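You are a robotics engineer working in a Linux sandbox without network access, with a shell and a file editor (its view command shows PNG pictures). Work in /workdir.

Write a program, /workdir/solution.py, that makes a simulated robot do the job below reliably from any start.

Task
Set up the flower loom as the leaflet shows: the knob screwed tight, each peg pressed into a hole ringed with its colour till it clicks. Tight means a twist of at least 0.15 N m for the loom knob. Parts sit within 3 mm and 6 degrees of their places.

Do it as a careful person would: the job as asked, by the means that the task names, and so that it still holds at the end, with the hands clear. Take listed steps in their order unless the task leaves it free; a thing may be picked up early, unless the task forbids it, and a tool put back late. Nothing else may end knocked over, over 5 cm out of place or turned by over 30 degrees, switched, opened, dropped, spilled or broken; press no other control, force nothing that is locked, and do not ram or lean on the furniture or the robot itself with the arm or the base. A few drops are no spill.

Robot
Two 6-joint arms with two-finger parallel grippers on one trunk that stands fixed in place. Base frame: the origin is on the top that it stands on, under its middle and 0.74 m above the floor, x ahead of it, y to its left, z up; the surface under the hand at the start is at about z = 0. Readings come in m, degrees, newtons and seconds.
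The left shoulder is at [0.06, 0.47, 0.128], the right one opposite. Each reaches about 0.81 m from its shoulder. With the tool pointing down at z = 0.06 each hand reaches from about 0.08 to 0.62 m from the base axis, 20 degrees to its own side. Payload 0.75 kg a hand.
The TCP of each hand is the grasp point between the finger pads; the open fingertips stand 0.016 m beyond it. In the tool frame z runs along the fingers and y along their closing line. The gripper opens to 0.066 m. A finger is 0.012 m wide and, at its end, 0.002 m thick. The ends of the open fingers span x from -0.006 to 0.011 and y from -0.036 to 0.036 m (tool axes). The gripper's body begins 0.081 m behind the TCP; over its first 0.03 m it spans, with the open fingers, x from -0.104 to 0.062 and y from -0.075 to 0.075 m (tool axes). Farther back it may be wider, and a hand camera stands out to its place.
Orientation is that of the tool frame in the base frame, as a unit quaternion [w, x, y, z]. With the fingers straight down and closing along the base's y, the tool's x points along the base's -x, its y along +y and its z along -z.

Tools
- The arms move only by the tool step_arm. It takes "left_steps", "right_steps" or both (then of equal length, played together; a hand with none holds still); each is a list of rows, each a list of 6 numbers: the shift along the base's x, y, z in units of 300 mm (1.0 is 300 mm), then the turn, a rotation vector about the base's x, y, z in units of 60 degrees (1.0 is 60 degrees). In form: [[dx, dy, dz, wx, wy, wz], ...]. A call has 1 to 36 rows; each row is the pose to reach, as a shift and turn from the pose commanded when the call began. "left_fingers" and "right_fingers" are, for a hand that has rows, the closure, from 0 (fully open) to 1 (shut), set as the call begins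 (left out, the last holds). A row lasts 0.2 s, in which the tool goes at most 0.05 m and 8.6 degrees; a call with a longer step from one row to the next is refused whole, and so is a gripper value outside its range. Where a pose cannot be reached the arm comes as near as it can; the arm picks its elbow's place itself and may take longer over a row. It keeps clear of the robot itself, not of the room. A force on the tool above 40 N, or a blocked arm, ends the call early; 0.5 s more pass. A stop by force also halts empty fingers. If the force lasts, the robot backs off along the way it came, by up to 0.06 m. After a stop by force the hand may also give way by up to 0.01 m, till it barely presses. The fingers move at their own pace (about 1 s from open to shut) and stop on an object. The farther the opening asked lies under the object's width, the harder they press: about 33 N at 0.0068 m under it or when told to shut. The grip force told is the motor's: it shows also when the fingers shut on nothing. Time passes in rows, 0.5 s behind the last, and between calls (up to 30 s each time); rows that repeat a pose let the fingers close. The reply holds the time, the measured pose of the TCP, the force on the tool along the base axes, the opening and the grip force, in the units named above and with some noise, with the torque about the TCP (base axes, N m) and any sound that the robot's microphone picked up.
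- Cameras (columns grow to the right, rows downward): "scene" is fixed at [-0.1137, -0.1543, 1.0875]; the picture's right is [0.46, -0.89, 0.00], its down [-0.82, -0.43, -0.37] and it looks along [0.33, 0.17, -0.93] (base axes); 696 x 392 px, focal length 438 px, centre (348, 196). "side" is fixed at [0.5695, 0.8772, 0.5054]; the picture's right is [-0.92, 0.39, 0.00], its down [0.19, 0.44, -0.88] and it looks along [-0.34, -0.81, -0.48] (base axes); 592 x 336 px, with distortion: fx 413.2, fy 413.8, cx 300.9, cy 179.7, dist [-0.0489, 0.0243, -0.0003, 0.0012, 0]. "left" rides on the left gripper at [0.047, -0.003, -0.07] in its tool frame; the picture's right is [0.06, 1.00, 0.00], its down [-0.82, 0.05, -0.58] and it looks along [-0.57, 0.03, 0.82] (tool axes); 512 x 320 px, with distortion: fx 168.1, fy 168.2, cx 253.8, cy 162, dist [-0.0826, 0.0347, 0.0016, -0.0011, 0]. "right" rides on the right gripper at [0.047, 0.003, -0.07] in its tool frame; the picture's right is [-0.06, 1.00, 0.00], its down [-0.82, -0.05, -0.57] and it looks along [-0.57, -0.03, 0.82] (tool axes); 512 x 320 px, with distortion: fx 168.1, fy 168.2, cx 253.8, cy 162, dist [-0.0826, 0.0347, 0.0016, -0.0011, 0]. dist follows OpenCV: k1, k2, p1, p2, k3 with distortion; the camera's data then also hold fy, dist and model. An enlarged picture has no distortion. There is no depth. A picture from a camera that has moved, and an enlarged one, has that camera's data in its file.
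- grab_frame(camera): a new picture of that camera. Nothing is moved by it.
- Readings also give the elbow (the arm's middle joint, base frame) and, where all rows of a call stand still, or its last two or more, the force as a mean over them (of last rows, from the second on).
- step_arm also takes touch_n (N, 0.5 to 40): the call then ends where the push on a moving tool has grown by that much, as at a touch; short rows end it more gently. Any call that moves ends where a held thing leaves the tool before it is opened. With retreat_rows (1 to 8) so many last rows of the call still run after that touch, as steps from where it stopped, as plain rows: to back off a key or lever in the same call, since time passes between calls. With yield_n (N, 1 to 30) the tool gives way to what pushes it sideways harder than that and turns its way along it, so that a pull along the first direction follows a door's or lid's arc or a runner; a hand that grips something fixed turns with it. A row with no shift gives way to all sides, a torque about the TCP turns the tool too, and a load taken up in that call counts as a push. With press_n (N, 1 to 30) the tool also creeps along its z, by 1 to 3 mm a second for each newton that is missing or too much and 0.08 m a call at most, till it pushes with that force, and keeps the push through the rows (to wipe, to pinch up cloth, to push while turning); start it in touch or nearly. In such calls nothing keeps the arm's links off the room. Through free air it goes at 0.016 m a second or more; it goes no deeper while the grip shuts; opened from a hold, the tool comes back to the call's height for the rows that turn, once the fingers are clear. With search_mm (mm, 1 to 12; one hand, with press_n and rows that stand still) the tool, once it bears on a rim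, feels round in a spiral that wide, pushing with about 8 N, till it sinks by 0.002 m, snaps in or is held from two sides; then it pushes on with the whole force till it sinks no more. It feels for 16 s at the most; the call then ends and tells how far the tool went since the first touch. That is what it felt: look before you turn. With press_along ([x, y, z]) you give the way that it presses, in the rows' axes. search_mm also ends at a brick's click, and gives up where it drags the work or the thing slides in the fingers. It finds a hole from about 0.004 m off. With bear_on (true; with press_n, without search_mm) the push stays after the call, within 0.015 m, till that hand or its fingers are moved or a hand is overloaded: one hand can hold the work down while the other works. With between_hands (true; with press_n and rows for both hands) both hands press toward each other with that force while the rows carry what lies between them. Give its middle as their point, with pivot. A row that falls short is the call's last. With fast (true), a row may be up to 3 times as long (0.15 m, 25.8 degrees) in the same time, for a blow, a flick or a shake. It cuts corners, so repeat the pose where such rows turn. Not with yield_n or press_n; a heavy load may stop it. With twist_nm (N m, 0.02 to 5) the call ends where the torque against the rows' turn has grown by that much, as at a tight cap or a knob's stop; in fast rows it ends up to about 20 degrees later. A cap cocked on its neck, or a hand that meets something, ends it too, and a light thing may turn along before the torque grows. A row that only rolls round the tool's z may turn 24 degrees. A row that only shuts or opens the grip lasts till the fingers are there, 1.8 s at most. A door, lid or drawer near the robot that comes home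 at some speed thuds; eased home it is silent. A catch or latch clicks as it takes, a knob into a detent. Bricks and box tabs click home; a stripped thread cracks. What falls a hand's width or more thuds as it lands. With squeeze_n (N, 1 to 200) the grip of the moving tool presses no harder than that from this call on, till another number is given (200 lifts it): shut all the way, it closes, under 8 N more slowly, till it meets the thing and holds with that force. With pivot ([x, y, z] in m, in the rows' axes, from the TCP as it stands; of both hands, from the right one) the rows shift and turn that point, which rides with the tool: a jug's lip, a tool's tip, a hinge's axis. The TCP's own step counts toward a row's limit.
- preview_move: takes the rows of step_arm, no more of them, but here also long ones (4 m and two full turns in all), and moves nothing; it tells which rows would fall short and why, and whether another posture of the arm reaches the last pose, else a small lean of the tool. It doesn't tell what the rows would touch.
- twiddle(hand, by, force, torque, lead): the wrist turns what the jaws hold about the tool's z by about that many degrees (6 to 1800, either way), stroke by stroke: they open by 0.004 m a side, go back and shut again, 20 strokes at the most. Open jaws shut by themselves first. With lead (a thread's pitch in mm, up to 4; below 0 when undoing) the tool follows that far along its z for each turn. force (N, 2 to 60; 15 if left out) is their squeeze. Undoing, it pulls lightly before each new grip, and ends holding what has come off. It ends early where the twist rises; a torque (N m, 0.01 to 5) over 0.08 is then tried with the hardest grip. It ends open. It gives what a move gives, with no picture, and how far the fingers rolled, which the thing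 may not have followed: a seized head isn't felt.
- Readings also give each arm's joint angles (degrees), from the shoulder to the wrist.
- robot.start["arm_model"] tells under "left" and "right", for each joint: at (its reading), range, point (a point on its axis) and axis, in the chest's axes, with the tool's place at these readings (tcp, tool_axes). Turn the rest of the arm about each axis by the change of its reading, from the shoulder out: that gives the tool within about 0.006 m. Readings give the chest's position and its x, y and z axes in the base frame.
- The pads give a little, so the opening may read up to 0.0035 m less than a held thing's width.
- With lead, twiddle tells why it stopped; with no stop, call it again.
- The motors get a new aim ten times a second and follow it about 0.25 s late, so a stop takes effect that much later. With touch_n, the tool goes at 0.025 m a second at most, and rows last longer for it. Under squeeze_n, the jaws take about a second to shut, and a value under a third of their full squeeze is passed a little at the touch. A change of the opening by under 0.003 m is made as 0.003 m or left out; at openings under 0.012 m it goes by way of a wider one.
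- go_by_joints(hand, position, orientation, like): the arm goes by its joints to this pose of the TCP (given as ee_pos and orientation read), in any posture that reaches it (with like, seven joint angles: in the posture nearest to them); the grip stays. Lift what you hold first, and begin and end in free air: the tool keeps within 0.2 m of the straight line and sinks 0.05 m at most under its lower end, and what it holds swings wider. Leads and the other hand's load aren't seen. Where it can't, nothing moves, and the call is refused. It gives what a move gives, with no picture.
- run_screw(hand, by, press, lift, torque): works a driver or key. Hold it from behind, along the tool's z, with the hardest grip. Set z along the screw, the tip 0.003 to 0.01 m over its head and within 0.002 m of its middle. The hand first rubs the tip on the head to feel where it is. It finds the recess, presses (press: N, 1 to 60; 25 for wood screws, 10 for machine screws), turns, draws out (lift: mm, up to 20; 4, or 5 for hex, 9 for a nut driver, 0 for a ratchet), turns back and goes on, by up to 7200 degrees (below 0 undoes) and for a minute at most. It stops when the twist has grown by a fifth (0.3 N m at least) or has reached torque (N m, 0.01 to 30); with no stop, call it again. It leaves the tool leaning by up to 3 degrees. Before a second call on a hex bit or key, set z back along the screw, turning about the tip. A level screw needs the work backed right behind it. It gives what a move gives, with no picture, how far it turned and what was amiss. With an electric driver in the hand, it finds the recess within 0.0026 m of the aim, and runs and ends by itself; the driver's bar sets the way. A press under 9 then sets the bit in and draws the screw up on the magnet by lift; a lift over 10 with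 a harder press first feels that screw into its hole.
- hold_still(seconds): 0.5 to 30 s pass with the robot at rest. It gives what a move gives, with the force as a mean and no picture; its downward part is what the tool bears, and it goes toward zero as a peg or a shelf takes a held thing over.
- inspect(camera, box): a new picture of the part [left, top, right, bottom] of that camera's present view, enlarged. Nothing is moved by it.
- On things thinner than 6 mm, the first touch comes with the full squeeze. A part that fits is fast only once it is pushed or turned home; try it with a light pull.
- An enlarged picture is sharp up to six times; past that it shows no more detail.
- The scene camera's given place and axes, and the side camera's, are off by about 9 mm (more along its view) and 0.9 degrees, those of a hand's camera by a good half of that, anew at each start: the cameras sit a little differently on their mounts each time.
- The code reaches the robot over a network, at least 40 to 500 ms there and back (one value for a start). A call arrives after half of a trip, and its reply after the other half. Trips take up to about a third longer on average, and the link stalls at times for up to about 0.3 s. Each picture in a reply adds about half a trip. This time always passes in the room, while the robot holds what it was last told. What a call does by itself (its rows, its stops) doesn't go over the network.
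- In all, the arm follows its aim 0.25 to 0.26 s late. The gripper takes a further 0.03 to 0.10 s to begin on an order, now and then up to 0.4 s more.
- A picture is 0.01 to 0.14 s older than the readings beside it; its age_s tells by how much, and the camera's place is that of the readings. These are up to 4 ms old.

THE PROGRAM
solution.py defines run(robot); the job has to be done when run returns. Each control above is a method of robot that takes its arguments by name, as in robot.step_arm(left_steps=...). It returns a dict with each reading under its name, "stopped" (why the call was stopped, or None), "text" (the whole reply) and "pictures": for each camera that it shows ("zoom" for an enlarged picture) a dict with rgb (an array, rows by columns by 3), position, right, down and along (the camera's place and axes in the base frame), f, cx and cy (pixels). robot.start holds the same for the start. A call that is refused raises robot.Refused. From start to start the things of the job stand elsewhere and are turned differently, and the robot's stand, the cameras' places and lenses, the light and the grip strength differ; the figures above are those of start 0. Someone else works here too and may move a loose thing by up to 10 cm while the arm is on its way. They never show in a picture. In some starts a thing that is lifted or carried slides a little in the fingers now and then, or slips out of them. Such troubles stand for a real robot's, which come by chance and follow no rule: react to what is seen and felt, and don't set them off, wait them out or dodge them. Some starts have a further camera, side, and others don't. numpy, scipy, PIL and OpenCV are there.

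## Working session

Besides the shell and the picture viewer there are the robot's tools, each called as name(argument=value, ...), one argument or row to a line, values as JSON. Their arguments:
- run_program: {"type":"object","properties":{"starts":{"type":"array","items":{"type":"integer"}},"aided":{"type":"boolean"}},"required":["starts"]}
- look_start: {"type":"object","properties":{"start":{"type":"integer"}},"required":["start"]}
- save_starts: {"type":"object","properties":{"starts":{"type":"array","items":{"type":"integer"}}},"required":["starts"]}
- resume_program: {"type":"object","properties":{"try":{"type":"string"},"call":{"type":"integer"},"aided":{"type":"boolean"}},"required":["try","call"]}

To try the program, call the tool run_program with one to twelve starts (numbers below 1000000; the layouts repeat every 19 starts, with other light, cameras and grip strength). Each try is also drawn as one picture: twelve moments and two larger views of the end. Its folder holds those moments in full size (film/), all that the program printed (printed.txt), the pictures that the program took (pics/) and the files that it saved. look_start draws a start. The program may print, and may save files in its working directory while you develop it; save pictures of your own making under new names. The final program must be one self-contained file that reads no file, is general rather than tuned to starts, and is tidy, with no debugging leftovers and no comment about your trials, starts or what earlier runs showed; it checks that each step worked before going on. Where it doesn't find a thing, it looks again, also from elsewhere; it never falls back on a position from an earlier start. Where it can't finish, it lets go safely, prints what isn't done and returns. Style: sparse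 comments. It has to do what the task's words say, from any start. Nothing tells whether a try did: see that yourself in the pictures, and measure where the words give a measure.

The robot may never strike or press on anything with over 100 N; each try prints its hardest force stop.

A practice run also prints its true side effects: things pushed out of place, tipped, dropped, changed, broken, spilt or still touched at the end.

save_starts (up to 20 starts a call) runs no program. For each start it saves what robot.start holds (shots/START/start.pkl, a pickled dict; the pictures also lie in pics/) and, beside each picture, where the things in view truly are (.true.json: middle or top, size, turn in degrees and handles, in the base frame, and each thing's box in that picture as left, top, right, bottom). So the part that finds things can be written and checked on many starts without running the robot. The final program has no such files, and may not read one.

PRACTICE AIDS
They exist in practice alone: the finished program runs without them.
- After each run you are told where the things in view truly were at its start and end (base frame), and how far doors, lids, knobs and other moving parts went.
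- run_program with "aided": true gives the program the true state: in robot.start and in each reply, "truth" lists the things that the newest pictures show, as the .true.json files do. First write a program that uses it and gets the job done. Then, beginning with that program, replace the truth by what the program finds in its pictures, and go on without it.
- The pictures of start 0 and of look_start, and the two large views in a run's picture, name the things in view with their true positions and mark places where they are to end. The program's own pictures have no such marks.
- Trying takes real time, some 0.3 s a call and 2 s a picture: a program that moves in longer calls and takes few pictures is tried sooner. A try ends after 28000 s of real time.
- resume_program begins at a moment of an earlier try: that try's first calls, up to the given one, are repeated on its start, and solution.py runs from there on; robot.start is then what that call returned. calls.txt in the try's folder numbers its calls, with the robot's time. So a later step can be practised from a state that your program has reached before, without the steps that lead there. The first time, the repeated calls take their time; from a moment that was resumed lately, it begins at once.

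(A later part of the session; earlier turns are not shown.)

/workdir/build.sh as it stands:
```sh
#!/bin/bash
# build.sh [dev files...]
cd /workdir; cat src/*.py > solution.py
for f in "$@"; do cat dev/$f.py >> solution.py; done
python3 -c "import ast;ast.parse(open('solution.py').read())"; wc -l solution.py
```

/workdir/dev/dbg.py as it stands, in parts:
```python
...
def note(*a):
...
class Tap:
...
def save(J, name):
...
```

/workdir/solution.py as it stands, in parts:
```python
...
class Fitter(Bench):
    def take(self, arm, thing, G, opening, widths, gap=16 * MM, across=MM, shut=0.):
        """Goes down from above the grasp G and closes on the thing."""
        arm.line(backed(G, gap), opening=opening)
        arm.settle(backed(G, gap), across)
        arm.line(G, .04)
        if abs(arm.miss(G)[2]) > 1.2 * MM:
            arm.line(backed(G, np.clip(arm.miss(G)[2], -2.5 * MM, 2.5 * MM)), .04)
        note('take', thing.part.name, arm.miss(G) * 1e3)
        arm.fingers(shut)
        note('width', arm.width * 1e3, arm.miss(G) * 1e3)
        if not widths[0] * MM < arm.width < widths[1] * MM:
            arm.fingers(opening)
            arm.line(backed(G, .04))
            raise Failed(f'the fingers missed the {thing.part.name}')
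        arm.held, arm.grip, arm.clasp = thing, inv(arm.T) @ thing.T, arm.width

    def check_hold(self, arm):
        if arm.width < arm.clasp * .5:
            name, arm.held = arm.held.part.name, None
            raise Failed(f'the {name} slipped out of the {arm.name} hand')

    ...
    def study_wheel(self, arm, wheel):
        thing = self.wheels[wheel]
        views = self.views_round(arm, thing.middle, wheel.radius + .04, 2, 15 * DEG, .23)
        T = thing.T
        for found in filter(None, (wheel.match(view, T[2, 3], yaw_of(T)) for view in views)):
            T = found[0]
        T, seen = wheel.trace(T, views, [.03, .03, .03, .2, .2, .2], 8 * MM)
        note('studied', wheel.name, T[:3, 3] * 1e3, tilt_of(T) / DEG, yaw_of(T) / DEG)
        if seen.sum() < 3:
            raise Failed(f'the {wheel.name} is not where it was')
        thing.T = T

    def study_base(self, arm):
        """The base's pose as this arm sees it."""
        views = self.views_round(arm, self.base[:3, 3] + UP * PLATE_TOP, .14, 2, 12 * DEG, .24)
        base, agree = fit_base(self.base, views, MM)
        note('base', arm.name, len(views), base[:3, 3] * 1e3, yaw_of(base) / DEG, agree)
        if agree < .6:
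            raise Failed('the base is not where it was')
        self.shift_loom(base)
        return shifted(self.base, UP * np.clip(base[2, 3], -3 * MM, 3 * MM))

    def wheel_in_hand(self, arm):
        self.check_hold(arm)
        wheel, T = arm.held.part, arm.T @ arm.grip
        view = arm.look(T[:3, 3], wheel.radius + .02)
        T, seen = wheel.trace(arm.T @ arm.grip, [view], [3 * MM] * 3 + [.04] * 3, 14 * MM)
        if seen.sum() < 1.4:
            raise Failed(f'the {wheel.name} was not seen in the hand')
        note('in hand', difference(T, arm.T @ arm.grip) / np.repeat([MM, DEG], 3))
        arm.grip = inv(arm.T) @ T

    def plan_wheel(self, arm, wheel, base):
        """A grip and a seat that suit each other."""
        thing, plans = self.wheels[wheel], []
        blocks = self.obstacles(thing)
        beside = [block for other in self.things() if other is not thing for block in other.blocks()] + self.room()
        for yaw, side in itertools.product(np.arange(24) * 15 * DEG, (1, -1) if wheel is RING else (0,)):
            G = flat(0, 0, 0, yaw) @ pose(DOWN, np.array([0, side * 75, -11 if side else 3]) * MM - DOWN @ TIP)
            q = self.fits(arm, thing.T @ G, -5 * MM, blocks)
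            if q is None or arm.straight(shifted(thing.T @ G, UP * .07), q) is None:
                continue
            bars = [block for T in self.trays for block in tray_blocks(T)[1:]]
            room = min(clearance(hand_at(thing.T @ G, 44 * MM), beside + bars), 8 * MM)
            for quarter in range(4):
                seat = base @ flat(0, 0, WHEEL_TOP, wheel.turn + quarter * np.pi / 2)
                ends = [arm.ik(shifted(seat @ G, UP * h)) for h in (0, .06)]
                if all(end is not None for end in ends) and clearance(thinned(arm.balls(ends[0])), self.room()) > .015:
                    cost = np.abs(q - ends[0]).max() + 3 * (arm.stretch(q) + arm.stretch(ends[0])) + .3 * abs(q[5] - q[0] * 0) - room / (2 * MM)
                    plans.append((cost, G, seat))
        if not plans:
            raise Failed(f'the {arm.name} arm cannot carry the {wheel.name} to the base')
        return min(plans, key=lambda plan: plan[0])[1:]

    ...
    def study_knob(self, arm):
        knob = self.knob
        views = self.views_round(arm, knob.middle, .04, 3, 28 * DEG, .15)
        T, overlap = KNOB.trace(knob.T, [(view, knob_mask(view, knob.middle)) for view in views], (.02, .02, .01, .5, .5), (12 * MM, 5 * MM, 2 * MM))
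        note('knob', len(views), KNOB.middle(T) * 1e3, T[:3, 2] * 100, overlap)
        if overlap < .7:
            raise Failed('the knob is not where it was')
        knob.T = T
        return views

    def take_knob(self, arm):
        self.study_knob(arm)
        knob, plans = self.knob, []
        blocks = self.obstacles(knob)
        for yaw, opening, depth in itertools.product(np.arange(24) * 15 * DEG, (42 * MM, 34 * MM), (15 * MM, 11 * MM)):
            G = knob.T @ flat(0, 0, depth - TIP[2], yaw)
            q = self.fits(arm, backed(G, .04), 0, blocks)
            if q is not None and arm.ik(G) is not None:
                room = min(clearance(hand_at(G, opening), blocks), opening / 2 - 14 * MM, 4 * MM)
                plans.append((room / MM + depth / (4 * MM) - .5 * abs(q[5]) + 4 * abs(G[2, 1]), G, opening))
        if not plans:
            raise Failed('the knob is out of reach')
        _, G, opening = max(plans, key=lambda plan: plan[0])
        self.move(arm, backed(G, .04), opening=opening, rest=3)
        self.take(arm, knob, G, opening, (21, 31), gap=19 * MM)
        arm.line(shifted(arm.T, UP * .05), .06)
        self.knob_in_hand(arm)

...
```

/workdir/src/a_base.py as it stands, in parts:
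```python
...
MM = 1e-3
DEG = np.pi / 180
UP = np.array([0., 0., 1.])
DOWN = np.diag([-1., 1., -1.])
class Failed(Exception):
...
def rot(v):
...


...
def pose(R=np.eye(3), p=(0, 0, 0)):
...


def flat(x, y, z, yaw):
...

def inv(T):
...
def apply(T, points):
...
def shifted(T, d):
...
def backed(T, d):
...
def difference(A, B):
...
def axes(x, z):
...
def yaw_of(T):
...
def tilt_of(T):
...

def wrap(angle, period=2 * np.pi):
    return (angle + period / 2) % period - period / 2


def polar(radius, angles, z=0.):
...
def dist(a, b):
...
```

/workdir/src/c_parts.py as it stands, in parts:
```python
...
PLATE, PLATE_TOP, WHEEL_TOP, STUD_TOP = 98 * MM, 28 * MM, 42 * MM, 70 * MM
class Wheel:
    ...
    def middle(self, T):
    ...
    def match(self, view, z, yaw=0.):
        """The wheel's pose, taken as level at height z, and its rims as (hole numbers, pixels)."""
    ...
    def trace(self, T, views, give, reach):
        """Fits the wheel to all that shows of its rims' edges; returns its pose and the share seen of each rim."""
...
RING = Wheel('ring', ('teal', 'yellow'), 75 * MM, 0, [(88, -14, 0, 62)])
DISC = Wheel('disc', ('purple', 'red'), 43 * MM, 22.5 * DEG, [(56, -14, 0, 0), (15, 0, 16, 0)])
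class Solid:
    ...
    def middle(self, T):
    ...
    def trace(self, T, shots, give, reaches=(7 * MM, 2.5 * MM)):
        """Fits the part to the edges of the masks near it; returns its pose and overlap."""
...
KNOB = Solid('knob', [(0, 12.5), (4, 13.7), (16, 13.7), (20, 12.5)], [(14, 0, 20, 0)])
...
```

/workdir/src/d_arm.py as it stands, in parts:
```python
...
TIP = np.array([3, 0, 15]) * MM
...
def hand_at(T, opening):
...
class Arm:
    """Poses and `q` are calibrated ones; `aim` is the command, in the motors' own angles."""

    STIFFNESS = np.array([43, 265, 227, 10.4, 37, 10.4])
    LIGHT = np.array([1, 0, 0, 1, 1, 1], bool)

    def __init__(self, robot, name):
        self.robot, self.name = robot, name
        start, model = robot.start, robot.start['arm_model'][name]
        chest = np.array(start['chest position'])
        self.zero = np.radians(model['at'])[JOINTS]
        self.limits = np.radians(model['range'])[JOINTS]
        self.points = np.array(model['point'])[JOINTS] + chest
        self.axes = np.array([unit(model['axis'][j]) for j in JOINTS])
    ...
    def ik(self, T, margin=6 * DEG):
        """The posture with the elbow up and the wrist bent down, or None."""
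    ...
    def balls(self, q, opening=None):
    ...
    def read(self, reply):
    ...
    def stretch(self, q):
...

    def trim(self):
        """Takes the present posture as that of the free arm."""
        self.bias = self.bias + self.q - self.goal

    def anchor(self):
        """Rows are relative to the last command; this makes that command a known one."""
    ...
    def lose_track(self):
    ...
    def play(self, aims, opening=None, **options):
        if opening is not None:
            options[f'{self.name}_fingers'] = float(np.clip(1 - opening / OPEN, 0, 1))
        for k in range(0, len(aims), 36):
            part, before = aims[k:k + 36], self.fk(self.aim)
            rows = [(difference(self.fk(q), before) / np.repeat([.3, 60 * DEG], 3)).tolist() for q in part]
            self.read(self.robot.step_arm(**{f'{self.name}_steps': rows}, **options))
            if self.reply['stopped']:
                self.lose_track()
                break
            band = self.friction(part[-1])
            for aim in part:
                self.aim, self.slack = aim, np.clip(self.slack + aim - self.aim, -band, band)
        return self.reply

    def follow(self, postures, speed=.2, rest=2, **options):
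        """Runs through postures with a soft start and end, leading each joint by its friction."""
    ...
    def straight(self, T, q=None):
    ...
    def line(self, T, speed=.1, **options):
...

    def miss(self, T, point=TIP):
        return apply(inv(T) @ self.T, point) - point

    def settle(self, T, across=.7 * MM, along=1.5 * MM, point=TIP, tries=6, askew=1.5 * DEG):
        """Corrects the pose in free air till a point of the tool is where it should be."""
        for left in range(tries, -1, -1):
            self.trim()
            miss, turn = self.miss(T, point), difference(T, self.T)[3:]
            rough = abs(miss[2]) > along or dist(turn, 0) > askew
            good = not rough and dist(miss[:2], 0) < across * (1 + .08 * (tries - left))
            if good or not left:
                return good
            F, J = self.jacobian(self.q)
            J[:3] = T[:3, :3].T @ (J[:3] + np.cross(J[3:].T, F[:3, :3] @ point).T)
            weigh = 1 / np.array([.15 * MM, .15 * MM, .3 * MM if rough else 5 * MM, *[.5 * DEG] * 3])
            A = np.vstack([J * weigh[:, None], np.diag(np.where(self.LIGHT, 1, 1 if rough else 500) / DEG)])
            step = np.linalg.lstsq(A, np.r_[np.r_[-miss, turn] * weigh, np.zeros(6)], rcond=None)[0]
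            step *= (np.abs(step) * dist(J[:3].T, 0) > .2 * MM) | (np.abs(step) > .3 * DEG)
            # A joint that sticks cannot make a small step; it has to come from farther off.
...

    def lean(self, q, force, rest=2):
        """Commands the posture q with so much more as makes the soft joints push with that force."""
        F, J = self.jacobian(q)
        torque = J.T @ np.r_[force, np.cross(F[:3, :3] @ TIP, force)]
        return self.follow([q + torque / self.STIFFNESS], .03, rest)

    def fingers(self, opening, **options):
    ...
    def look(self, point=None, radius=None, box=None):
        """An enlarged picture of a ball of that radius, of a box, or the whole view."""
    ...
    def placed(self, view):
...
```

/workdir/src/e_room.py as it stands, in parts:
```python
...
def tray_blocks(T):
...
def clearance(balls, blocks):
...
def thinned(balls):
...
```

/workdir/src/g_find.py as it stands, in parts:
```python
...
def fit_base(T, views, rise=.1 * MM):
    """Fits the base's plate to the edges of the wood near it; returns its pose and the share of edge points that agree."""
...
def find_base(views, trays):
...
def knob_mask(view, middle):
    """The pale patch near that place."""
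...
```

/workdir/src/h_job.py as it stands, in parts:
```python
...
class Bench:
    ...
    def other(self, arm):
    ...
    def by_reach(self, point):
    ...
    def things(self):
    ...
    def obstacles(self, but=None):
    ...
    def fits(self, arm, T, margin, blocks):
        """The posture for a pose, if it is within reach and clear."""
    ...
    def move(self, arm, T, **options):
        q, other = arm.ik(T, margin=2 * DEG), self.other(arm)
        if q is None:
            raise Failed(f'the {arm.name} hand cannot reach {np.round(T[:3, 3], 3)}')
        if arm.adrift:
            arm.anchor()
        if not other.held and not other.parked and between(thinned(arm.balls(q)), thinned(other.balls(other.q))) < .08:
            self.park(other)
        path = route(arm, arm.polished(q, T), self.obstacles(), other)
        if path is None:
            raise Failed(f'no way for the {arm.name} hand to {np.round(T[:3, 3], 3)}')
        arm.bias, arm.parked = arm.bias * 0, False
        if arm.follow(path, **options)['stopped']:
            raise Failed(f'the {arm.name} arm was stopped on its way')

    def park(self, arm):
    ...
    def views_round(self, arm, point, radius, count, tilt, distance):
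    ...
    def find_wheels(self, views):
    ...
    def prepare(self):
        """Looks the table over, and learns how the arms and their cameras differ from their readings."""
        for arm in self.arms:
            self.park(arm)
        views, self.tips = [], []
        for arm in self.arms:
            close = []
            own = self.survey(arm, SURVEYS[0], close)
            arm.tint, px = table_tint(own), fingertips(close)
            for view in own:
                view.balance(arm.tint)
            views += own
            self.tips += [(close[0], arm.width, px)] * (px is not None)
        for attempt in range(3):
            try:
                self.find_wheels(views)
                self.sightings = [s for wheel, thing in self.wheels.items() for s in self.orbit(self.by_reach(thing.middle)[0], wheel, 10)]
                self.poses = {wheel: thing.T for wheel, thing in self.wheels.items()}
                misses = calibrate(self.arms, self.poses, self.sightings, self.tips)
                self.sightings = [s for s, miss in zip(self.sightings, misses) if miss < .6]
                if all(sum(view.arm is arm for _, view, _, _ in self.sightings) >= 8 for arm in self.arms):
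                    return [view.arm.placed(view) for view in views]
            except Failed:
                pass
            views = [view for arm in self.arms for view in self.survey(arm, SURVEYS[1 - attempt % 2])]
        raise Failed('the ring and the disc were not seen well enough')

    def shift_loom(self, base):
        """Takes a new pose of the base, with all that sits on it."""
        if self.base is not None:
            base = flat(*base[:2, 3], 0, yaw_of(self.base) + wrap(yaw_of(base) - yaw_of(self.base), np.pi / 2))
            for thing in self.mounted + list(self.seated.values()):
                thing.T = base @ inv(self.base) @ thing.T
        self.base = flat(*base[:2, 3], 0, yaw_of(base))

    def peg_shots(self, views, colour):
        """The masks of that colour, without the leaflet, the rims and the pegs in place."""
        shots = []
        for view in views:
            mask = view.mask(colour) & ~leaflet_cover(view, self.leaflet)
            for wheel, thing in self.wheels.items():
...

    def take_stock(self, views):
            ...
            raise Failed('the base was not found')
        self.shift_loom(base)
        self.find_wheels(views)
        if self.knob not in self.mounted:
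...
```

```bash
cd /workdir && python3 - <<'E'
import re
s=open('src/d_arm.py').read()
a=s.index('    def miss(self, T, point=TIP):'); b=s.index('    def lean(self')
s=s[:a]+'''    def miss(self, T, point=TIP):
        return apply(inv(T) @ self.T, point) - point

    def glide(self, T, speed=.04, **options):
        """A slow line through free air; what the joints fall short by is made up for in the next moves."""
        self.line(T, speed, **options)
        self.bias = self.bias + .6 * (self.q - self.goal)

    def line_up(self, T, way, across, point=TIP):
        """Comes along `way` to T, and comes again while a point of the tool ends out of line."""
        for attempt in range(4):
            if attempt:
                self.line(shifted(T, -way * 10 * MM), .06, rest=1)
            self.glide(T)
            if dist(np.cross(apply(self.T, point) - apply(T, point), way), 0) < across * (1 + attempt / 5):
                return

'''+s[b:]
s=s.replace('''    def trim(self):
        """Takes the present posture as that of the free arm."""
        self.bias = self.bias + self.q - self.goal

''','')
s=s.replace("    LIGHT = np.array([1, 0, 0, 1, 1, 1], bool)\n","")
s=s.replace('''                self.lose_track()
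                break
''','''                self.lose_track()
                raise Failed(f'the {self.name} arm was stopped: {self.reply["stopped"]}')
''')
open('src/d_arm.py','w').write(s)
s=open('src/h_job.py').read()
s=s.replace('''        if arm.follow(path, **options)['stopped']:
            raise Failed(f'the {arm.name} arm was stopped on its way')
''','''        arm.follow(path, **options)
''')
s=s.replace('''                    return [view.arm.placed(view) for view in views]
''','''                    return self.join_arms(views)
''')
a=s.index('    def shift_loom'); b=s.index('    def peg_shots')
s=s[:a]+'''    def join_arms(self, views):
        """Sets the offsets of the two first joints so that both arms see the base in one place."""
        own = [[arm.placed(view) for view in views if view.arm is arm] for arm in self.arms]
        base = find_base(views, [T for T in map(find_tray, own, (1, -1)) if T is not None])
        if base is None:
            raise Failed('the base was not found')
        seen = [fit_base(base, part, MM)[0] for part in own]
        swing = [np.r_[np.cross(arm.axes[0], T[:3, 3] - arm.shoulder)[:2], PLATE * arm.axes[0, 2]] for arm, T in zip(self.arms, seen)]
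        gap = difference(*seen)[[0, 1, 5]] * [1, 1, PLATE]
        turns = np.linalg.lstsq(np.r_[np.c_[-swing[0], swing[1]], .03 * np.eye(2)], np.r_[gap, 0, 0], rcond=None)[0]
        note('join', difference(*seen) / np.repeat([MM, DEG], 3), turns / DEG, (gap - np.c_[-swing[0], swing[1]] @ turns) * 1e3)
        for arm, turn in zip(self.arms, turns):
            arm.offset[0] += turn
        return [view.arm.placed(view) for view in views]

    def shift_loom(self, change):
        self.base = change @ self.base
        for thing in self.mounted + list(self.seated.values()):
            thing.T = change @ thing.T

    def place_base(self, base):
        """Takes a new pose of the base, whose sides look alike, with all that sits on it."""
        if self.base is None:
            self.base = base
        yaw = yaw_of(self.base) + wrap(yaw_of(base) - yaw_of(self.base), np.pi / 2)
        self.shift_loom(flat(*base[:3, 3], yaw) @ inv(self.base))

'''+s[b:]
s=s.replace("        self.shift_loom(base)\n        self.find_wheels(views)","        self.place_base(base)\n        self.find_wheels(views)")
open('src/h_job.py','w').write(s)
E
cat > src/i_steps.py <<'E'


# ---------------------------------------------------------------- ring, disc and knob

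# Where to aim, beside the place that was seen, in one attempt after the other.
GROPING = np.vstack([np.zeros((2, 3)), polar(1.3 * MM, np.arange(4) * np.pi / 2), polar(2.4 * MM, np.arange(6) * np.pi / 3)])
KNOB_LOOSE, KNOB_TIGHT = 65 * MM, 58 * MM


class Fitter(Bench):
    def take(self, arm, thing, G, opening, widths, gap=16 * MM, across=1.3 * MM):
        """Goes down from above the grasp G and closes on the thing."""
        arm.glide(backed(G, gap + 10 * MM), .08, opening=opening)
        arm.line_up(backed(G, gap), G[:3, 2], across)
        arm.line(G, .04)
        if abs(arm.miss(G)[2]) > 1.2 * MM:
            arm.line(backed(G, np.clip(arm.miss(G)[2], -2.5 * MM, 2.5 * MM)), .04)
        before = arm.miss(G)
        arm.fingers(0)
        note('take', thing.part.name, before * 1e3, 'width', arm.width * 1e3, arm.miss(G) * 1e3)
        if not widths[0] * MM < arm.width < widths[1] * MM:
            arm.fingers(opening)
            arm.line(backed(G, .04))
            raise Failed(f'the fingers missed the {thing.part.name}')
        arm.held, arm.grip, arm.clasp = thing, inv(arm.T) @ thing.T, arm.width

    def check_hold(self, arm):
        if arm.width < arm.clasp * .5:
            name, arm.held = arm.held.part.name, None
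            raise Failed(f'the {name} slipped out of the {arm.name} hand')

    def release(self, arm, opening, rise=.04):
        thing, arm.held, T = arm.held, None, arm.T
        thing.T = T @ arm.grip
        arm.follow([arm.q])
        arm.fingers(opening)
        arm.line(backed(T, rise))

    def set_on(self, arm, seat, entry, point, heights, attempts=GROPING):
        """Lowers the held thing through heights over its seat. It meets the work at height `entry`."""
        for aside in attempts:
            over = lambda height: shifted(seat, rot(UP * yaw_of(arm.T)) @ aside + UP * height) @ inv(arm.grip)
            arm.line_up(over(entry + 4 * MM), -UP, MM, apply(arm.grip, point))
            for height in heights:
                arm.line(over(height), .03)
                reached = apply(arm.T @ arm.grip, point) - apply(seat, point)
                note('  set_on', height * 1e3, reached * 1e3, arm.force, arm.heard)
                if reached[2] > max(height, 0) + 3 * MM:
                    break
            else:
                return
            arm.line(over(entry + 14 * MM), .06)
            self.check_hold(arm)
        raise Failed(f'the {arm.held.part.name} does not go into its place')

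    def study_wheel(self, arm, wheel):
        thing = self.wheels[wheel]
        views = self.views_round(arm, thing.middle, wheel.radius + .04, 2, 15 * DEG, .23)
        T = thing.T
        for found in filter(None, (wheel.match(view, T[2, 3], yaw_of(T)) for view in views)):
            T = found[0]
        T, seen = wheel.trace(T, views, [.03, .03, .03, .2, .2, .2], 8 * MM)
        note('studied', wheel.name, T[:3, 3] * 1e3, tilt_of(T) / DEG, yaw_of(T) / DEG)
        if seen.sum() < 3:
            raise Failed(f'the {wheel.name} is not where it was')
        return T

    def study_loom(self, arm):
        """Finds the loom anew, as this arm sees it."""
        if self.mounted:
            ring = self.mounted[0]
            self.shift_loom(levelled(self.study_wheel(arm, RING)) @ inv(ring.T))
            return
        views = self.views_round(arm, self.base[:3, 3] + UP * PLATE_TOP, .14, 2, 12 * DEG, .24)
        base, agree = fit_base(self.base, views, MM)
        note('base', arm.name, len(views), base[:3, 3] * 1e3, yaw_of(base) / DEG, agree)
        if agree < .6:
            raise Failed('the base is not where it was')
        self.place_base(base)

    def follow_loom(self, view, wheel, least=1.5):
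        """Corrects the loom's pose by a close view of a wheel on it."""
        thing = self.wheels[wheel]
        T, seen = wheel.trace(levelled(thing.T), [view], [4 * MM, 4 * MM, 3 * MM, .004, .004, .02], 12 * MM)
        note('follow', wheel.name, difference(T, thing.T) / np.repeat([MM, DEG], 3))
        if seen.sum() < least:
            raise Failed('the loom is not where it was')
        self.shift_loom(T @ inv(thing.T))

    def wheel_in_hand(self, arm):
        self.check_hold(arm)
        wheel = arm.held.part
        view = arm.look((arm.T @ arm.grip)[:3, 3], wheel.radius + (.02 if wheel is RING else .05))
        T, seen = wheel.trace(arm.T @ arm.grip, [view], [3 * MM] * 3 + [.04] * 3, 14 * MM)
        if seen.sum() < 1.4:
            raise Failed(f'the {wheel.name} was not seen in the hand')
        note('in hand', difference(T, arm.T @ arm.grip) / np.repeat([MM, DEG], 3))
        arm.grip = inv(arm.T) @ T
        return view

    def seat_of(self, wheel, quarter):
        return levelled(self.base @ flat(0, 0, WHEEL_TOP, wheel.turn + quarter * np.pi / 2))

    def plan_wheel(self, arm, wheel):
        """A grip on the wheel, and the quarter turn by which it then goes on the base."""
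        thing, plans = self.wheels[wheel], []
        blocks = self.obstacles(thing)
        beside = [block for other in self.things() if other is not thing for block in other.blocks()] + self.room()
        beside += [block for T in self.trays for block in tray_blocks(T)[1:]]
        for yaw, side, lean in itertools.product(np.arange(24) * 15 * DEG, (1, -1) if wheel is RING else (0,), (0, 12 * DEG, 22 * DEG)):
            R = DOWN @ rot([0, lean, 0])
            G = flat(0, 0, 0, yaw) @ pose(R, np.array([0, side * 75, (-11 if side else 3) + 3 * lean]) * MM - R @ TIP)
            q = self.fits(arm, thing.T @ G, -5 * MM, blocks)
            if q is None or arm.straight(shifted(thing.T @ G, UP * .07), q) is None:
                continue
            room = min(clearance(hand_at(thing.T @ G, 44 * MM), beside), 8 * MM)
            for quarter in range(4):
                ends = [arm.ik(shifted(self.seat_of(wheel, quarter) @ G, UP * h)) for h in (0, .075)]
                if all(end is not None for end in ends) and clearance(thinned(arm.balls(ends[0])), self.room()) > .015:
                    cost = np.abs(q - ends[0]).max() + 3 * (arm.stretch(q) + arm.stretch(ends[0])) + .3 * abs(q[5]) + 6 * lean
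                    plans.append((cost - room / (2 * MM), G, quarter))
        if not plans:
            raise Failed(f'the {arm.name} arm cannot carry the {wheel.name} to the base')
        return min(plans, key=lambda plan: plan[0])[1:]

    def mount_wheel(self, wheel):
        thing = self.wheels[wheel]
        arm = self.by_reach(thing.middle)[0]
        self.park(self.other(arm))
        self.study_loom(arm)
        thing.T = self.study_wheel(arm, wheel)
        G, quarter = self.plan_wheel(arm, wheel)
        self.move(arm, backed(thing.T @ G, .05), opening=44 * MM, rest=3)
        view = arm.look(thing.middle, wheel.radius + .02)
        thing.T, seen = wheel.trace(thing.T, [view], [3 * MM, 3 * MM, MM, .005, .005, .02], 8 * MM)
        if seen.sum() < 2:
            raise Failed(f'the {wheel.name} is not where it was')
        self.take(arm, thing, thing.T @ G, 44 * MM, (20, 33))
        arm.line(shifted(arm.T, UP * .06), .06)
        self.wheel_in_hand(arm)
        entry = 12 * MM if wheel is RING else STUD_TOP - WHEEL_TOP
        over = lambda height: shifted(self.seat_of(wheel, quarter), UP * height) @ inv(arm.grip)
        self.move(arm, over(.066), speed=.1)
        self.wheel_in_hand(arm)
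        arm.glide(over(entry + 16 * MM), .06, rest=3)
        view = self.wheel_in_hand(arm)
        if wheel is DISC:
            self.follow_loom(view, RING, 1)
        seat = self.seat_of(wheel, quarter)
        self.set_on(arm, seat, entry, np.zeros(3), np.r_[np.arange(entry - 5 * MM, 0, -7 * MM), -4 * MM], GROPING[:7])
        self.release(arm, 44 * MM)
        thing.T = self.study_wheel(arm, wheel)
        off = difference(thing.T, seat)
        note('seat', off / np.repeat([MM, DEG], 3))
        if dist(off[:2], 0) > 12 * MM or abs(off[2]) > 4 * MM or tilt_of(thing.T) > 2 * DEG:
            raise Failed(f'the {wheel.name} does not lie flat on the base')
        self.base = thing.T @ inv(seat) @ self.base if wheel is RING else self.base
        self.mounted.append(thing)

    def study_knob(self, arm):
        knob = self.knob
        views = self.views_round(arm, knob.middle, .04, 3, 28 * DEG, .15)
        T, overlap = KNOB.trace(knob.T, [(view, knob_mask(view, knob.middle)) for view in views], (.02, .02, .01, .5, .5), (12 * MM, 5 * MM, 2 * MM))
        note('knob', len(views), KNOB.middle(T) * 1e3, T[:3, 2] * 100, overlap)
        if overlap < .7:
            raise Failed('the knob is not where it was')
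        knob.T = T

    def knob_seat(self, height, yaw=0.):
        """The knob's pose on the stud, with its foot at that height."""
        stud = apply(self.wheels[DISC].T, UP * (height + KNOB.length - WHEEL_TOP))
        return pose(rot(UP * yaw) @ DOWN, stud)

    def plan_knob(self, arm):
        """A grasp of the knob, the opening for it, and the knob's turn on the stud."""
        plans, blocks, seat = [], self.obstacles(self.knob), self.knob_seat(KNOB_LOOSE)
        facing = np.arctan2(*(seat[:3, 3] - arm.shoulder)[1::-1])
        for yaw, depth, lean in itertools.product(np.arange(24) * 15 * DEG, (15 * MM, 11 * MM), (0, 12 * DEG, 22 * DEG)):
            R = rot([0, -lean, 0])
            G = pose(R, UP * (depth - 5 * MM) - R @ UP * (TIP[2] - 5 * MM))
            T = self.knob.T @ flat(0, 0, 0, yaw) @ G
            q = self.fits(arm, backed(T, .04), 0, blocks)
            ends = [arm.ik(shifted(self.knob_seat(KNOB_LOOSE, facing) @ G, UP * h)) for h in (0, .04)]
            if q is None or arm.ik(T) is None or any(end is None for end in ends):
                continue
            for opening in (42 * MM, 34 * MM):
                room = min(clearance(hand_at(T, opening), blocks), opening / 2 - 14 * MM, 4 * MM)
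                plans.append((room / MM + depth / (4 * MM) - .5 * abs(q[5]) + 4 * abs(T[2, 1]) - 8 * lean, yaw, T, opening))
        if not plans:
            raise Failed('the knob is out of reach')
        _, yaw, T, opening = max(plans, key=lambda plan: plan[0])
        self.knob.T = self.knob.T @ flat(0, 0, 0, yaw)
        return T, opening, facing

    def set_knob(self):
        arm = self.by_reach(self.knob.middle)[0]
        self.study_loom(arm)
        self.study_knob(arm)
        G, opening, yaw = self.plan_knob(arm)
        self.move(arm, backed(G, .04), opening=opening, rest=3)
        view = arm.look(self.knob.middle, .04)
        if KNOB.overlap(self.knob.T, [(view, knob_mask(view, self.knob.middle))]) < .5:
            raise Failed('the knob is not where it was')
        self.take(arm, self.knob, G, opening, (21, 31), gap=19 * MM)
        arm.line(shifted(arm.T, UP * .05), .06)
        self.move(arm, shifted(self.knob_seat(KNOB_LOOSE, yaw), UP * .04) @ inv(arm.grip), speed=.1)
        arm.glide(shifted(self.knob_seat(KNOB_LOOSE, yaw), UP * .02) @ inv(arm.grip), rest=3)
        self.check_hold(arm)
        self.follow_loom(arm.look(self.wheels[DISC].middle, DISC.radius + .02), DISC)
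        self.set_on(arm, self.knob_seat(KNOB_LOOSE, yaw), STUD_TOP - KNOB_LOOSE, UP * KNOB.length, [-3 * MM])
        self.release(arm, 42 * MM)
        self.knob.T = self.knob_seat(KNOB_LOOSE)
        self.mounted.append(self.knob)

    def tighten_knob(self):
        arm = self.by_reach(self.knob.middle)[0]
        facing = np.arctan2(*(self.knob.middle - arm.shoulder)[1::-1])
        grasp = lambda: self.knob_seat(KNOB_LOOSE, facing) @ pose(p=UP * (13 * MM - TIP[2]))
        self.move(arm, backed(grasp(), .04), opening=42 * MM, rest=3)
        self.follow_loom(arm.look(self.wheels[DISC].middle, DISC.radius + .02), DISC)
        self.take(arm, self.knob, grasp(), 42 * MM, (21, 31))
        for _ in range(3):
            reply = self.robot.twiddle(hand=arm.name, by=1800, lead=1.25, torque=.25, force=20)
            arm.read(reply)
            note([l for l in reply['text'].splitlines() if not l.startswith(('left_', 'right_', 'chest'))], reply['stopped'], arm.miss(grasp()) * 1e3, arm.q / DEG,
                 {k: v for k, v in reply.items() if not k.startswith(('left_', 'right_', 'chest', 'text'))})
            self.follow_loom(arm.look(self.wheels[DISC].middle, DISC.radius + .02), DISC)
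E
python3 - <<'E'
s=open('/workdir/src/a_base.py').read()
s=s.replace('''def wrap(angle''','''def levelled(T):
    return flat(*T[:3, 3], yaw_of(T))


def wrap(angle''')
open('/workdir/src/a_base.py','w').write(s)
E
cat > dev/e6.py <<'E'
def run(robot):
    J = Fitter(Tap(robot))
    try:
        J.views = J.prepare()
        J.take_stock(J.views)
        note(len(J.pegs), J.knob and J.knob.middle*1e3)
        save(J, 'a'); J.views = J.sightings = J.tips = None
        J.mount_wheel(RING)
        J.park(J.arms[0]); save(J, 'b')
        J.mount_wheel(DISC); J.park(J.arms[1]); save(J, 'c')
        J.set_knob(); save(J, 'd')
        J.tighten_knob()
    except Failed as e:
        print('failed', e)
E
./build.sh dbg e6
```

```text
1574 solution.py
```

run_program(
  starts=[0,15,8],
)

```text
start 0: the program ran to its end; ended at 494 s after 200 calls; force stops 0; side effects: none; picture: runs/018_start0/film.png
truly, at the start (base frame, m): loom base middle [0.306, 0.009, 0.035], turned -107.0 degrees; loom ring middle [0.418, 0.292, 0.013], turned 171.0 degrees; loom disc middle [0.4, -0.213, 0.021], turned -15.0 degrees; loom knob middle [0.462, -0.316, 0.016], turned 44.0 degrees; loom peg middle [0.174, -0.169, 0.006], turned 8.0 degrees; loom peg middle [0.428, 0.431, 0.01], turned -56.0 degrees; loom peg middle [0.13, 0.282, 0.006], turned -138.0 degrees; loom peg middle [0.377, -0.304, 0.012], turned -106.0 degrees; loom peg middle [0.375, 0.434, 0.009], turned 58.0 degrees; loom peg middle [0.261, -0.24, 0.012], turned -6.0 degrees; loom peg middle [0.347, -0.419, 0.006], turned 77.0 degrees; loom peg middle [0.242, 0.208, 0.006], turned -2.0 degrees; loom peg middle [0.139, 0.202, 0.006], turned 10.0 degrees; loom peg middle [0.31, -0.303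, 0.012], turned -13.0 degrees; loom peg middle [0.305, 0.246, 0.012], turned -180.0 degrees; loom peg middle [0.091, -0.227, 0.006], turned 129.0 degrees
truly, at the end (base frame, m): loom base middle [0.306, 0.011, 0.035], turned -107.0 degrees; loom ring middle [0.306, 0.011, 0.035], turned 163.0 degrees; loom disc middle [0.306, 0.011, 0.043], turned -16.0 degrees; loom knob middle [0.306, 0.011, 0.073], turned 123.0 degrees; loom peg middle [0.174, -0.169, 0.006], turned 8.0 degrees; loom peg middle [0.428, 0.431, 0.01], turned -56.0 degrees; loom peg middle [0.13, 0.282, 0.006], turned -138.0 degrees; loom peg middle [0.377, -0.304, 0.012], turned -106.0 degrees; loom peg middle [0.375, 0.434, 0.009], turned 57.0 degrees; loom peg middle [0.261, -0.24, 0.012], turned -6.0 degrees; loom peg middle [0.347, -0.419, 0.006], turned 77.0 degrees; loom peg middle [0.242, 0.208, 0.006], turned -2.0 degrees; loom peg middle [0.139, 0.202, 0.006], turned 10.0 degrees; loom peg middle [0.31, -0.303, 0.012], turned -13.0 degrees; loom peg middle [0.305, 0.246, 0.012], turned -180.0 degrees; loom peg middle [0.091, -0.227, 0.006], turned 129.0 degrees

start 15: the program ran to its end; ended at 481 s after 205 calls; force stops 0; side effects: flower loom knob is still touched; picture: runs/018_start15/film.png
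truly, at the start (base frame, m): loom base middle [0.396, 0.019, 0.035], turned 111.0 degrees; loom ring middle [0.465, 0.356, 0.013], turned 17.0 degrees; loom disc middle [0.384, -0.256, 0.021], turned -54.0 degrees; loom knob middle [0.322, -0.377, 0.016], turned -77.0 degrees; loom peg middle [0.058, -0.178, 0.006], turned -146.0 degrees; loom peg middle [0.24, 0.434, 0.009], turned 114.0 degrees; loom peg middle [0.23, 0.203, 0.006], turned -87.0 degrees; loom peg middle [0.216, -0.396, 0.01], turned -121.0 degrees; loom peg middle [0.352, 0.209, 0.01], turned -118.0 degrees; loom peg middle [0.464, -0.365, 0.012], turned -167.0 degrees; loom peg middle [0.286, -0.173, 0.008], turned 17.0 degrees; loom peg middle [0.262, 0.281, 0.012], turned 0.0 degrees; loom peg middle [0.133, 0.199, 0.006], turned -49.0 degrees; loom peg middle [0.524, -0.197, 0.006], turned 4.0 degrees; loom peg middle [0.284, 0.248, 0.032], turned -90.0 degrees; loom peg middle [0.1, -0.227, 0.006], turned 165.0 degrees
truly, at the end (base frame, m): loom base middle [0.396, 0.019, 0.035], turned 110.0 degrees; loom ring middle [0.396, 0.018, 0.035], turned 20.0 degrees; loom disc middle [0.396, 0.019, 0.043], turned 19.0 degrees; loom knob middle [0.396, 0.019, 0.075], turned 169.0 degrees; loom peg middle [0.058, -0.178, 0.006], turned -146.0 degrees; loom peg middle [0.24, 0.434, 0.009], turned 117.0 degrees; loom peg middle [0.23, 0.203, 0.006], turned -87.0 degrees; loom peg middle [0.216, -0.396, 0.01], turned -121.0 degrees; loom peg middle [0.352, 0.209, 0.01], turned -119.0 degrees; loom peg middle [0.464, -0.365, 0.012], turned -167.0 degrees; loom peg middle [0.286, -0.173, 0.008], turned 17.0 degrees; loom peg middle [0.262, 0.281, 0.012], turned 0.0 degrees; loom peg middle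 [0.133, 0.199, 0.006], turned -49.0 degrees; loom peg middle [0.524, -0.197, 0.006], turned 4.0 degrees; loom peg middle [0.284, 0.248, 0.032], turned -90.0 degrees; loom peg middle [0.1, -0.227, 0.006], turned 165.0 degrees

start 8: the program ran to its end; ended at 609 s after 200 calls; force stops 0; side effects: flower loom knob is still touched; picture: runs/018_start8/film.png
truly, at the start (base frame, m): loom base middle [0.389, -0.062, 0.035], turned 10.0 degrees; loom ring middle [0.424, 0.315, 0.013], turned 23.0 degrees; loom disc middle [0.429, -0.314, 0.021], turned 77.0 degrees; loom knob middle [0.359, -0.48, 0.016], turned 153.0 degrees; loom peg middle [0.11, -0.28, 0.006], turned -28.0 degrees; loom peg middle [0.358, 0.178, 0.012], turned 55.0 degrees; loom peg middle [0.116, 0.124, 0.006], turned 116.0 degrees; loom peg middle [0.321, -0.349, 0.012], turned 1.0 degrees; loom peg middle [0.235, 0.335, 0.008], turned 143.0 degrees; loom peg middle [0.5, -0.499, 0.006], turned -83.0 degrees; loom peg middle [0.215, -0.444, 0.006], turned -171.0 degrees; loom peg middle [0.457, 0.11, 0.01], turned -22.0 degrees; loom peg middle [0.168, 0.147, 0.006], turned 98.0 degrees; loom peg middle [0.401, -0.449, 0.012], turned -60.0 degrees; loom peg middle [0.317, 0.164, 0.012], turned -155.0 degrees; loom peg middle [0.174, -0.27, 0.006], turned 56.0 degrees
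truly, at the end (base frame, m): loom base middle [0.388, -0.063, 0.035], turned 9.0 degrees; loom ring middle [0.388, -0.063, 0.035], turned 9.0 degrees; loom disc middle [0.388, -0.063, 0.043], turned 99.0 degrees; loom knob middle [0.388, -0.063, 0.074], turned 124.0 degrees; loom peg middle [0.11, -0.28, 0.006], turned -28.0 degrees; loom peg middle [0.358, 0.178, 0.012], turned 55.0 degrees; loom peg middle [0.116, 0.124, 0.006], turned 116.0 degrees; loom peg middle [0.324, -0.349, 0.012], turned 0.0 degrees; loom peg middle [0.235, 0.335, 0.008], turned 144.0 degrees; loom peg middle [0.5, -0.499, 0.006], turned -83.0 degrees; loom peg middle [0.215, -0.444, 0.006], turned -171.0 degrees; loom peg middle [0.457, 0.11, 0.01], turned -22.0 degrees; loom peg middle [0.168, 0.147, 0.006], turned 98.0 degrees; loom peg middle [0.402, -0.451, 0.012], turned -60.0 degrees; loom peg middle [0.317, 0.164, 0.012], turned -155.0 degrees; loom peg middle [0.174, -0.27, 0.006], turned 56.0 degrees
```

```bash
cd /workdir; grep -v "trace" runs/018_start0/log.txt | cut -c1-400; for s in 15 8; do echo; grep -v "trace\|in hand" runs/018_start$s/log.txt | cut -c1-330; done
```

```text
 131.8 join [12.6 -6.7 -1.6  0.   0.   0.9] [ 0.1 -1.4] [ 0.  -1.5  3.7]
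 131.8 16 [ 454.7 -322.3   13.7]
 131.8 saved a call 92
 167.5 base left 2 [303.2   5.6  -1. ] -16.49 0.95
 173.6 studied ring [414.7 288.9  19.8] 0.17 -8.64
 185.3 take ring [-0.9  0.3  0.6] width 25.9 [-1.6  0.3  1. ]
 187.5 in hand [ 0.2  0.5 -0.  -0.3  0.1  0.1]
 192.8 in hand [ 0.  -0.   0.1 -0.1 -0.   0. ]
 195.1 in hand [-0.   0.   0.1 -0.1  0.  -0. ]
 198.4   set_on 7.0 [ 1.  -0.1  7.3] [ 2.2 -1.5  3.9] 
 199.9   set_on -4.0 [0.8 0.1 0.8] [ 1.7 -1.3 13.5] 
 209.0 studied ring [303.5   5.7  42.1] 0.34 -16.29
 209.0 seat [ 0.2  0.1  1.  -0.1  0.3  0.2]
 212.9 saved b call 123
 220.2 studied ring [304.5   5.1  44.4] 0.56 -18.07
 225.4 studied disc [ 394.7 -218.5   20.2] 0.64 6.0
 236.4 take disc [-0.3  0.7 -1. ] width 28.9 [-0.3  0.7 -0.7]
 238.8 in hand [-0.5  0.3 -0.2 -0.2  0.1 -0.1]
 243.2 in hand [-0.  0.  0.  0. -0.  0.]
 245.2 in hand [ 0. -0.  0.  0. -0. -0.]
 245.2 follow ring [ 0.1  0.4 -0.5  0.   0.   0.1]
 248.5   set_on 23.0 [-0.1 -1.8 18. ] [4.4 7.8 2.1] 
 250.1   set_on 16.0 [ 0.2 -1.5 13.2] [0.5 1.2 1.4] 
 251.6   set_on 9.0 [ 0.6 -0.7  8.8] [-0.2  2.2  3.4] 
 253.2   set_on 2.0 [ 0.6 -0.8  2.8] [0.4 0.7 3.2] 
 254.8   set_on -4.0 [ 0.6 -0.8 -0.1] [ 1.9  2.9 11.3] 
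 264.5 studied disc [304.9   5.3  44.2] 0.59 4.95
 264.5 seat [ 0.4 -0.2  0.3  0.4  0.5  0.5]
 268.0 saved c call 157
 275.4 studied ring [304.7   5.2  44.1] 0.73 -18.09
 285.5 knob 3 [ 455.6 -322.2   14.7] [  1.6   5.6 -99.8] 0.85
 296.3 take knob [-0.2 -1.3  0.6] width 27.0 [-0.1 -1.3  0.8]
 305.5 follow disc [-0.1  0.4 -0.4 -0.3 -0.4  0. ]
 311.5   set_on -3.0 [-0.6 -0.2  0.3] [ 3.4  4.7 11.6] 
 315.6 saved d call 184
 323.1 follow disc [-1.2  0.3 -1.6 -0.   0.   1.9]
 333.1 take knob [-1.6 -0.7  0.8] width 26.7 [-2.2  0.2  1.2]
 372.6 STOPPED twiddle the arm has no room for the strokes
 372.6 ['t: 372.6', 'fingers rolled: 173.0', 'strokes: 5', 'stopped: the arm has no room for the strokes'] the arm has no room for the strokes [-5.3  2.2 -3. ] [  62.2   36.9   61.2    0.    82.1 -147.6] {'stopped': 'the arm has no room for the strokes', 't': 372.6, 'fingers rolled': 173.0, 'strokes': 5, 'pictures': {}}
 372.6 follow disc [-0.5  0.3  0.1  0.  -0.  -0.1]
 433.9 ['t: 433.9', 'fingers rolled: 411.0', 'strokes: 7'] None [-4.6  1.3  1.2] [  62.3   36.9   62.     0.1   81.6 -164. ] {'stopped': None, 't': 433.9, 'fingers rolled': 411.0, 'strokes': 7, 'pictures': {}}
 433.9 follow disc [-0.   0.2 -0.1 -0.  -0.  -0.2]
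 494.2 ['t: 494.2', 'fingers rolled: 114.0', 'strokes: 5'] None [-4.6  1.8  2.1] [  62.3   36.8   62.3   -0.    81.2 -156.9] {'stopped': None, 't': 494.2, 'fingers rolled': 114.0, 'strokes': 5, 'pictures': {}}
 494.2 follow disc [-0.6  0.7 -0.   0.   0.   0. ]

 135.8 join [-2.7  7.3 -3.   0.   0.   1.8] [0.5 0.8] [-0.  -0.2  0.9]
 135.8 16 [ 322.5 -378.2   14.8]
 135.8 saved a call 92
 167.2 base left 2 [397.7  17.   -1.9] 20.37 0.94
 174.6 studied ring [469.2 354.4  19.6] 0.34 17.2
 185.9 take ring [-0.6  0.2 -0.3] width 25.5 [-0.2 -0.   0.6]
 205.0   set_on 7.0 [0.6 0.2 6. ] [ 2.  -1.8  3.2] 
 206.6   set_on -4.0 [ 0.4 -0.3  2.2] [-0.8  1.7 11.6] 
 216.8 studied ring [398.4  16.3  42.3] 0.09 20.12
 216.8 seat [ 0.8 -0.7  2.2 -0.  -0.1 -0.2]
 220.6 saved b call 127
 227.8 studied ring [396.9  15.5  40.5] 0.35 19.9
 234.4 studied disc [ 385.2 -258.2   20.4] 0.64 -32.47
 247.4 take disc [-1.  -0.1 -0.8] width 29.1 [-0.8 -0.3  0.2]
 256.9 follow ring [ 0.2  0.5 -0.1 -0.  -0.   0. ]
 260.4   set_on 23.0 [ 0.4  1.  25.4] [12.  19.6  0.8] 
 262.0   set_on 16.0 [ 0.1  0.  14.4] [12.3 22.2  0.9] 
 263.6   set_on 9.0 [0.4 0.1 9.1] [ 0.1 -0.7 -1.2] 
 265.2   set_on 2.0 [1.  0.3 6. ] [0.6 1.3 3.5] 
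 270.4   set_on 23.0 [ 0.3  0.3 20.9] [14.4 23.1 -0.1] 
 272.0   set_on 16.0 [ 0.9 -0.2 17.9] [ 5.9 10.9 -1.1] 
 273.6   set_on 9.0 [ 0.2 -0.2  8.7] [ -7.7 -12.6  -6.3] 
 275.3   set_on 2.0 [ 0.1 -0.   3.5] [1.3 3.4 3.2] 
 276.9   set_on -4.0 [0.7 0.1 0.8] [ 3.4  7.4 10. ] 
 285.6 studied disc [396.6  15.6  40.7] 0.55 41.02
 285.6 seat [-0.5 -0.4  0.3 -0.5  0.1 -1.4]
 292.2 saved c call 167
 299.6 studied ring [397.1  15.4  40.2] 0.33 19.85
 310.3 knob 3 [ 323.9 -378.4   15.4] [  8.4   8.6 -99.3] 0.82
 321.4 take knob [-0.7 -0.3 -0.2] width 26.9 [-1.1  0.6  0.2]
 331.6 follow disc [ 0.6  0.8 -0.1  0.5 -0.1  0.1]
 335.2   set_on -3.0 [0.7 0.3 0.5] [ 0.7  0.  10. ] 
 339.7 saved d call 192
 347.8 follow disc [ 0.8  0.6  2.1  0.  -0.   0.3]
 354.2 take knob [0.8 1.8 0.5] width 26.9 [0.6 0.5 0.2]
 419.4 STOPPED twiddle the force on the tool changed by as much as was asked; the commanded pose is now the measured one
 419.4 ['t: 419.4', 'stopped: the force on the tool changed by as much as was asked; the commanded pose is now the measured one', 'fingers rolled: 152.0', 'strokes: 4'] the force on the tool changed by as much as was asked; the commanded pose is now the measured one [-2.9  1.1 -5.1] [  53.4   48.4   39.8   -0.4   92.1 -173.7] {'
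 419.4 follow disc [-1.   1.  -0.2 -0.1 -0.   0.1]
 457.5 STOPPED twiddle the arm has no room for the strokes
 457.5 ['t: 457.5', 'fingers rolled: 3.0', 'strokes: 3', 'stopped: the arm has no room for the strokes'] the arm has no room for the strokes [-4.4  0.5 -8.3] [  53.6   48.5   39.    -0.7   92.8 -173.2] {'stopped': 'the arm has no room for the strokes', 't': 457.5, 'fingers rolled': 3.0, 'strokes': 3, 'pictures': {}}
 457.5 follow disc [ 0.1  0.1  0.1  0.   0.  -0. ]
 480.9 STOPPED twiddle the grip shut on nothing
 480.9 ['t: 480.9', 'fingers rolled: 1.0', 'strokes: 1', 'stopped: the grip shut on nothing'] the grip shut on nothing [ -6.1  -4.9 -14.8] [  54.1   48.    38.6   -0.7   92.7 -170.5] {'stopped': 'the grip shut on nothing', 't': 480.9, 'fingers rolled': 1.0, 'strokes': 1, 'pictures': {}}
 480.9 follow disc [0.2 0.1 0.2 0.  0.  0.1]

 173.9 join [-0.1 -6.  -1.6  0.   0.   0.3] [-0.4 -0.5] [ 0.  -0.7  2.2]
 173.9 16 [ 355.6 -483.9   12.5]
 173.9 saved a call 92
 211.7 base left 2 [391.3 -62.9  -1. ] 10.17 0.94
 222.3 studied ring [424.3 314.4  19.9] 0.1 23.63
 237.0 take ring [-0.5  0.1  0.2] width 26.1 [-0.6 -0.1  0.8]
 253.9   set_on 7.0 [ 0.8 -0.2  7.8] [ 0.9 -2.   3.2] 
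 255.8   set_on -4.0 [ 0.8 -0.3  1.3] [ 1.5 -3.5 10. ] 
 268.4 studied ring [391.4 -63.1  42.4] 0.12 10.21
 268.4 seat [ 0.1 -0.2  1.4 -0.1 -0.   0. ]
 273.9 saved b call 123
 281.0 studied ring [392.5 -64.6  41.8] 0.34 8.65
 288.1 studied disc [ 429.1 -316.    20.5] 0.23 8.79
 301.1 take disc [-0.3  0.8  0.5] width 29.0 [-0.3  0.7  1.1]
 312.1 follow ring [ 0.2  0.3 -0.1 -0.   0.  -0. ]
 323.2   set_on 23.0 [-0.6  1.  23.3] [1.8 1.1 2.4] 
 325.2   set_on 16.0 [-0.1  1.1 16.8] [1.4 1.2 2.8] 
 327.1   set_on 9.0 [0.1 0.8 9.8] [1.9 1.4 2.9] 
 329.0   set_on 2.0 [-0.2  0.5  3.2] [1.5 0.5 3. ] 
 331.0   set_on -4.0 [-0.   0.7 -0.2] [-3.8 -5.4  8.1] 
 342.4 studied disc [392.6 -63.8  41.7] 0.14 30.93
 342.4 seat [-0.1  0.6 -0.   0.1  0.1 -0.2]
 346.8 saved c call 161
 353.9 studied ring [392.5 -64.4  41.8] 0.24 8.68
 368.3 knob 3 [ 357.2 -481.6   15.7] [  5.5   4.4 -99.7] 0.82
 383.5 take knob [-0.3 -0.4  0.8] width 27.1 [0.3 1.  1.9]
 394.9 follow disc [ 0.4  0.3  0.1 -0.1 -0.1 -0.1]
 399.6   set_on -3.0 [ 1. -1.  0.] [ 1.1 -0.1  8.7] 
 405.0 saved d call 186
 406.8 follow disc [-0.2  0.3  0.2 -0.   0.   0.1]
 418.6 take knob [ 0.3  0.7 -1.1] width 27.0 [ 0.3 -0.4 -0.7]
 485.5 ['t: 485.5', 'fingers rolled: 198.0', 'strokes: 5'] None [-5.3  2.1 -0.8] [ 50.4  37.9  59.9   0.9  83.1 149. ] {'stopped': None, 't': 485.5, 'fingers rolled': 198.0, 'strokes': 5, 'pictures': {}}
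 485.5 follow disc [-0.8 -1.8  0.   0.1 -0.  -0.2]
 549.5 ['t: 549.5', 'fingers rolled: 181.0', 'strokes: 3'] None [-6.   1.5  1.9] [ 50.1  37.7  60.7   1.5  82.5 157.5] {'stopped': None, 't': 549.5, 'fingers rolled': 181.0, 'strokes': 3, 'pictures': {}}
 549.5 follow disc [-0.3 -0.1 -0.   0.   0.  -0.1]
 608.2 STOPPED twiddle the arm has no room for the strokes
 608.2 ['t: 608.2', 'fingers rolled: 56.0', 'strokes: 3', 'stopped: the arm has no room for the strokes'] the arm has no room for the strokes [-5.4  2.   6.2] [ 49.6  38.4  60.4   2.8  82.9 146.9] {'stopped': 'the arm has no room for the strokes', 't': 608.2, 'fingers rolled': 56.0, 'strokes': 3, 'pictures': {}}
 608.2 follow disc [-0.2  0.  -0.1 -0.   0.   0.1]
```

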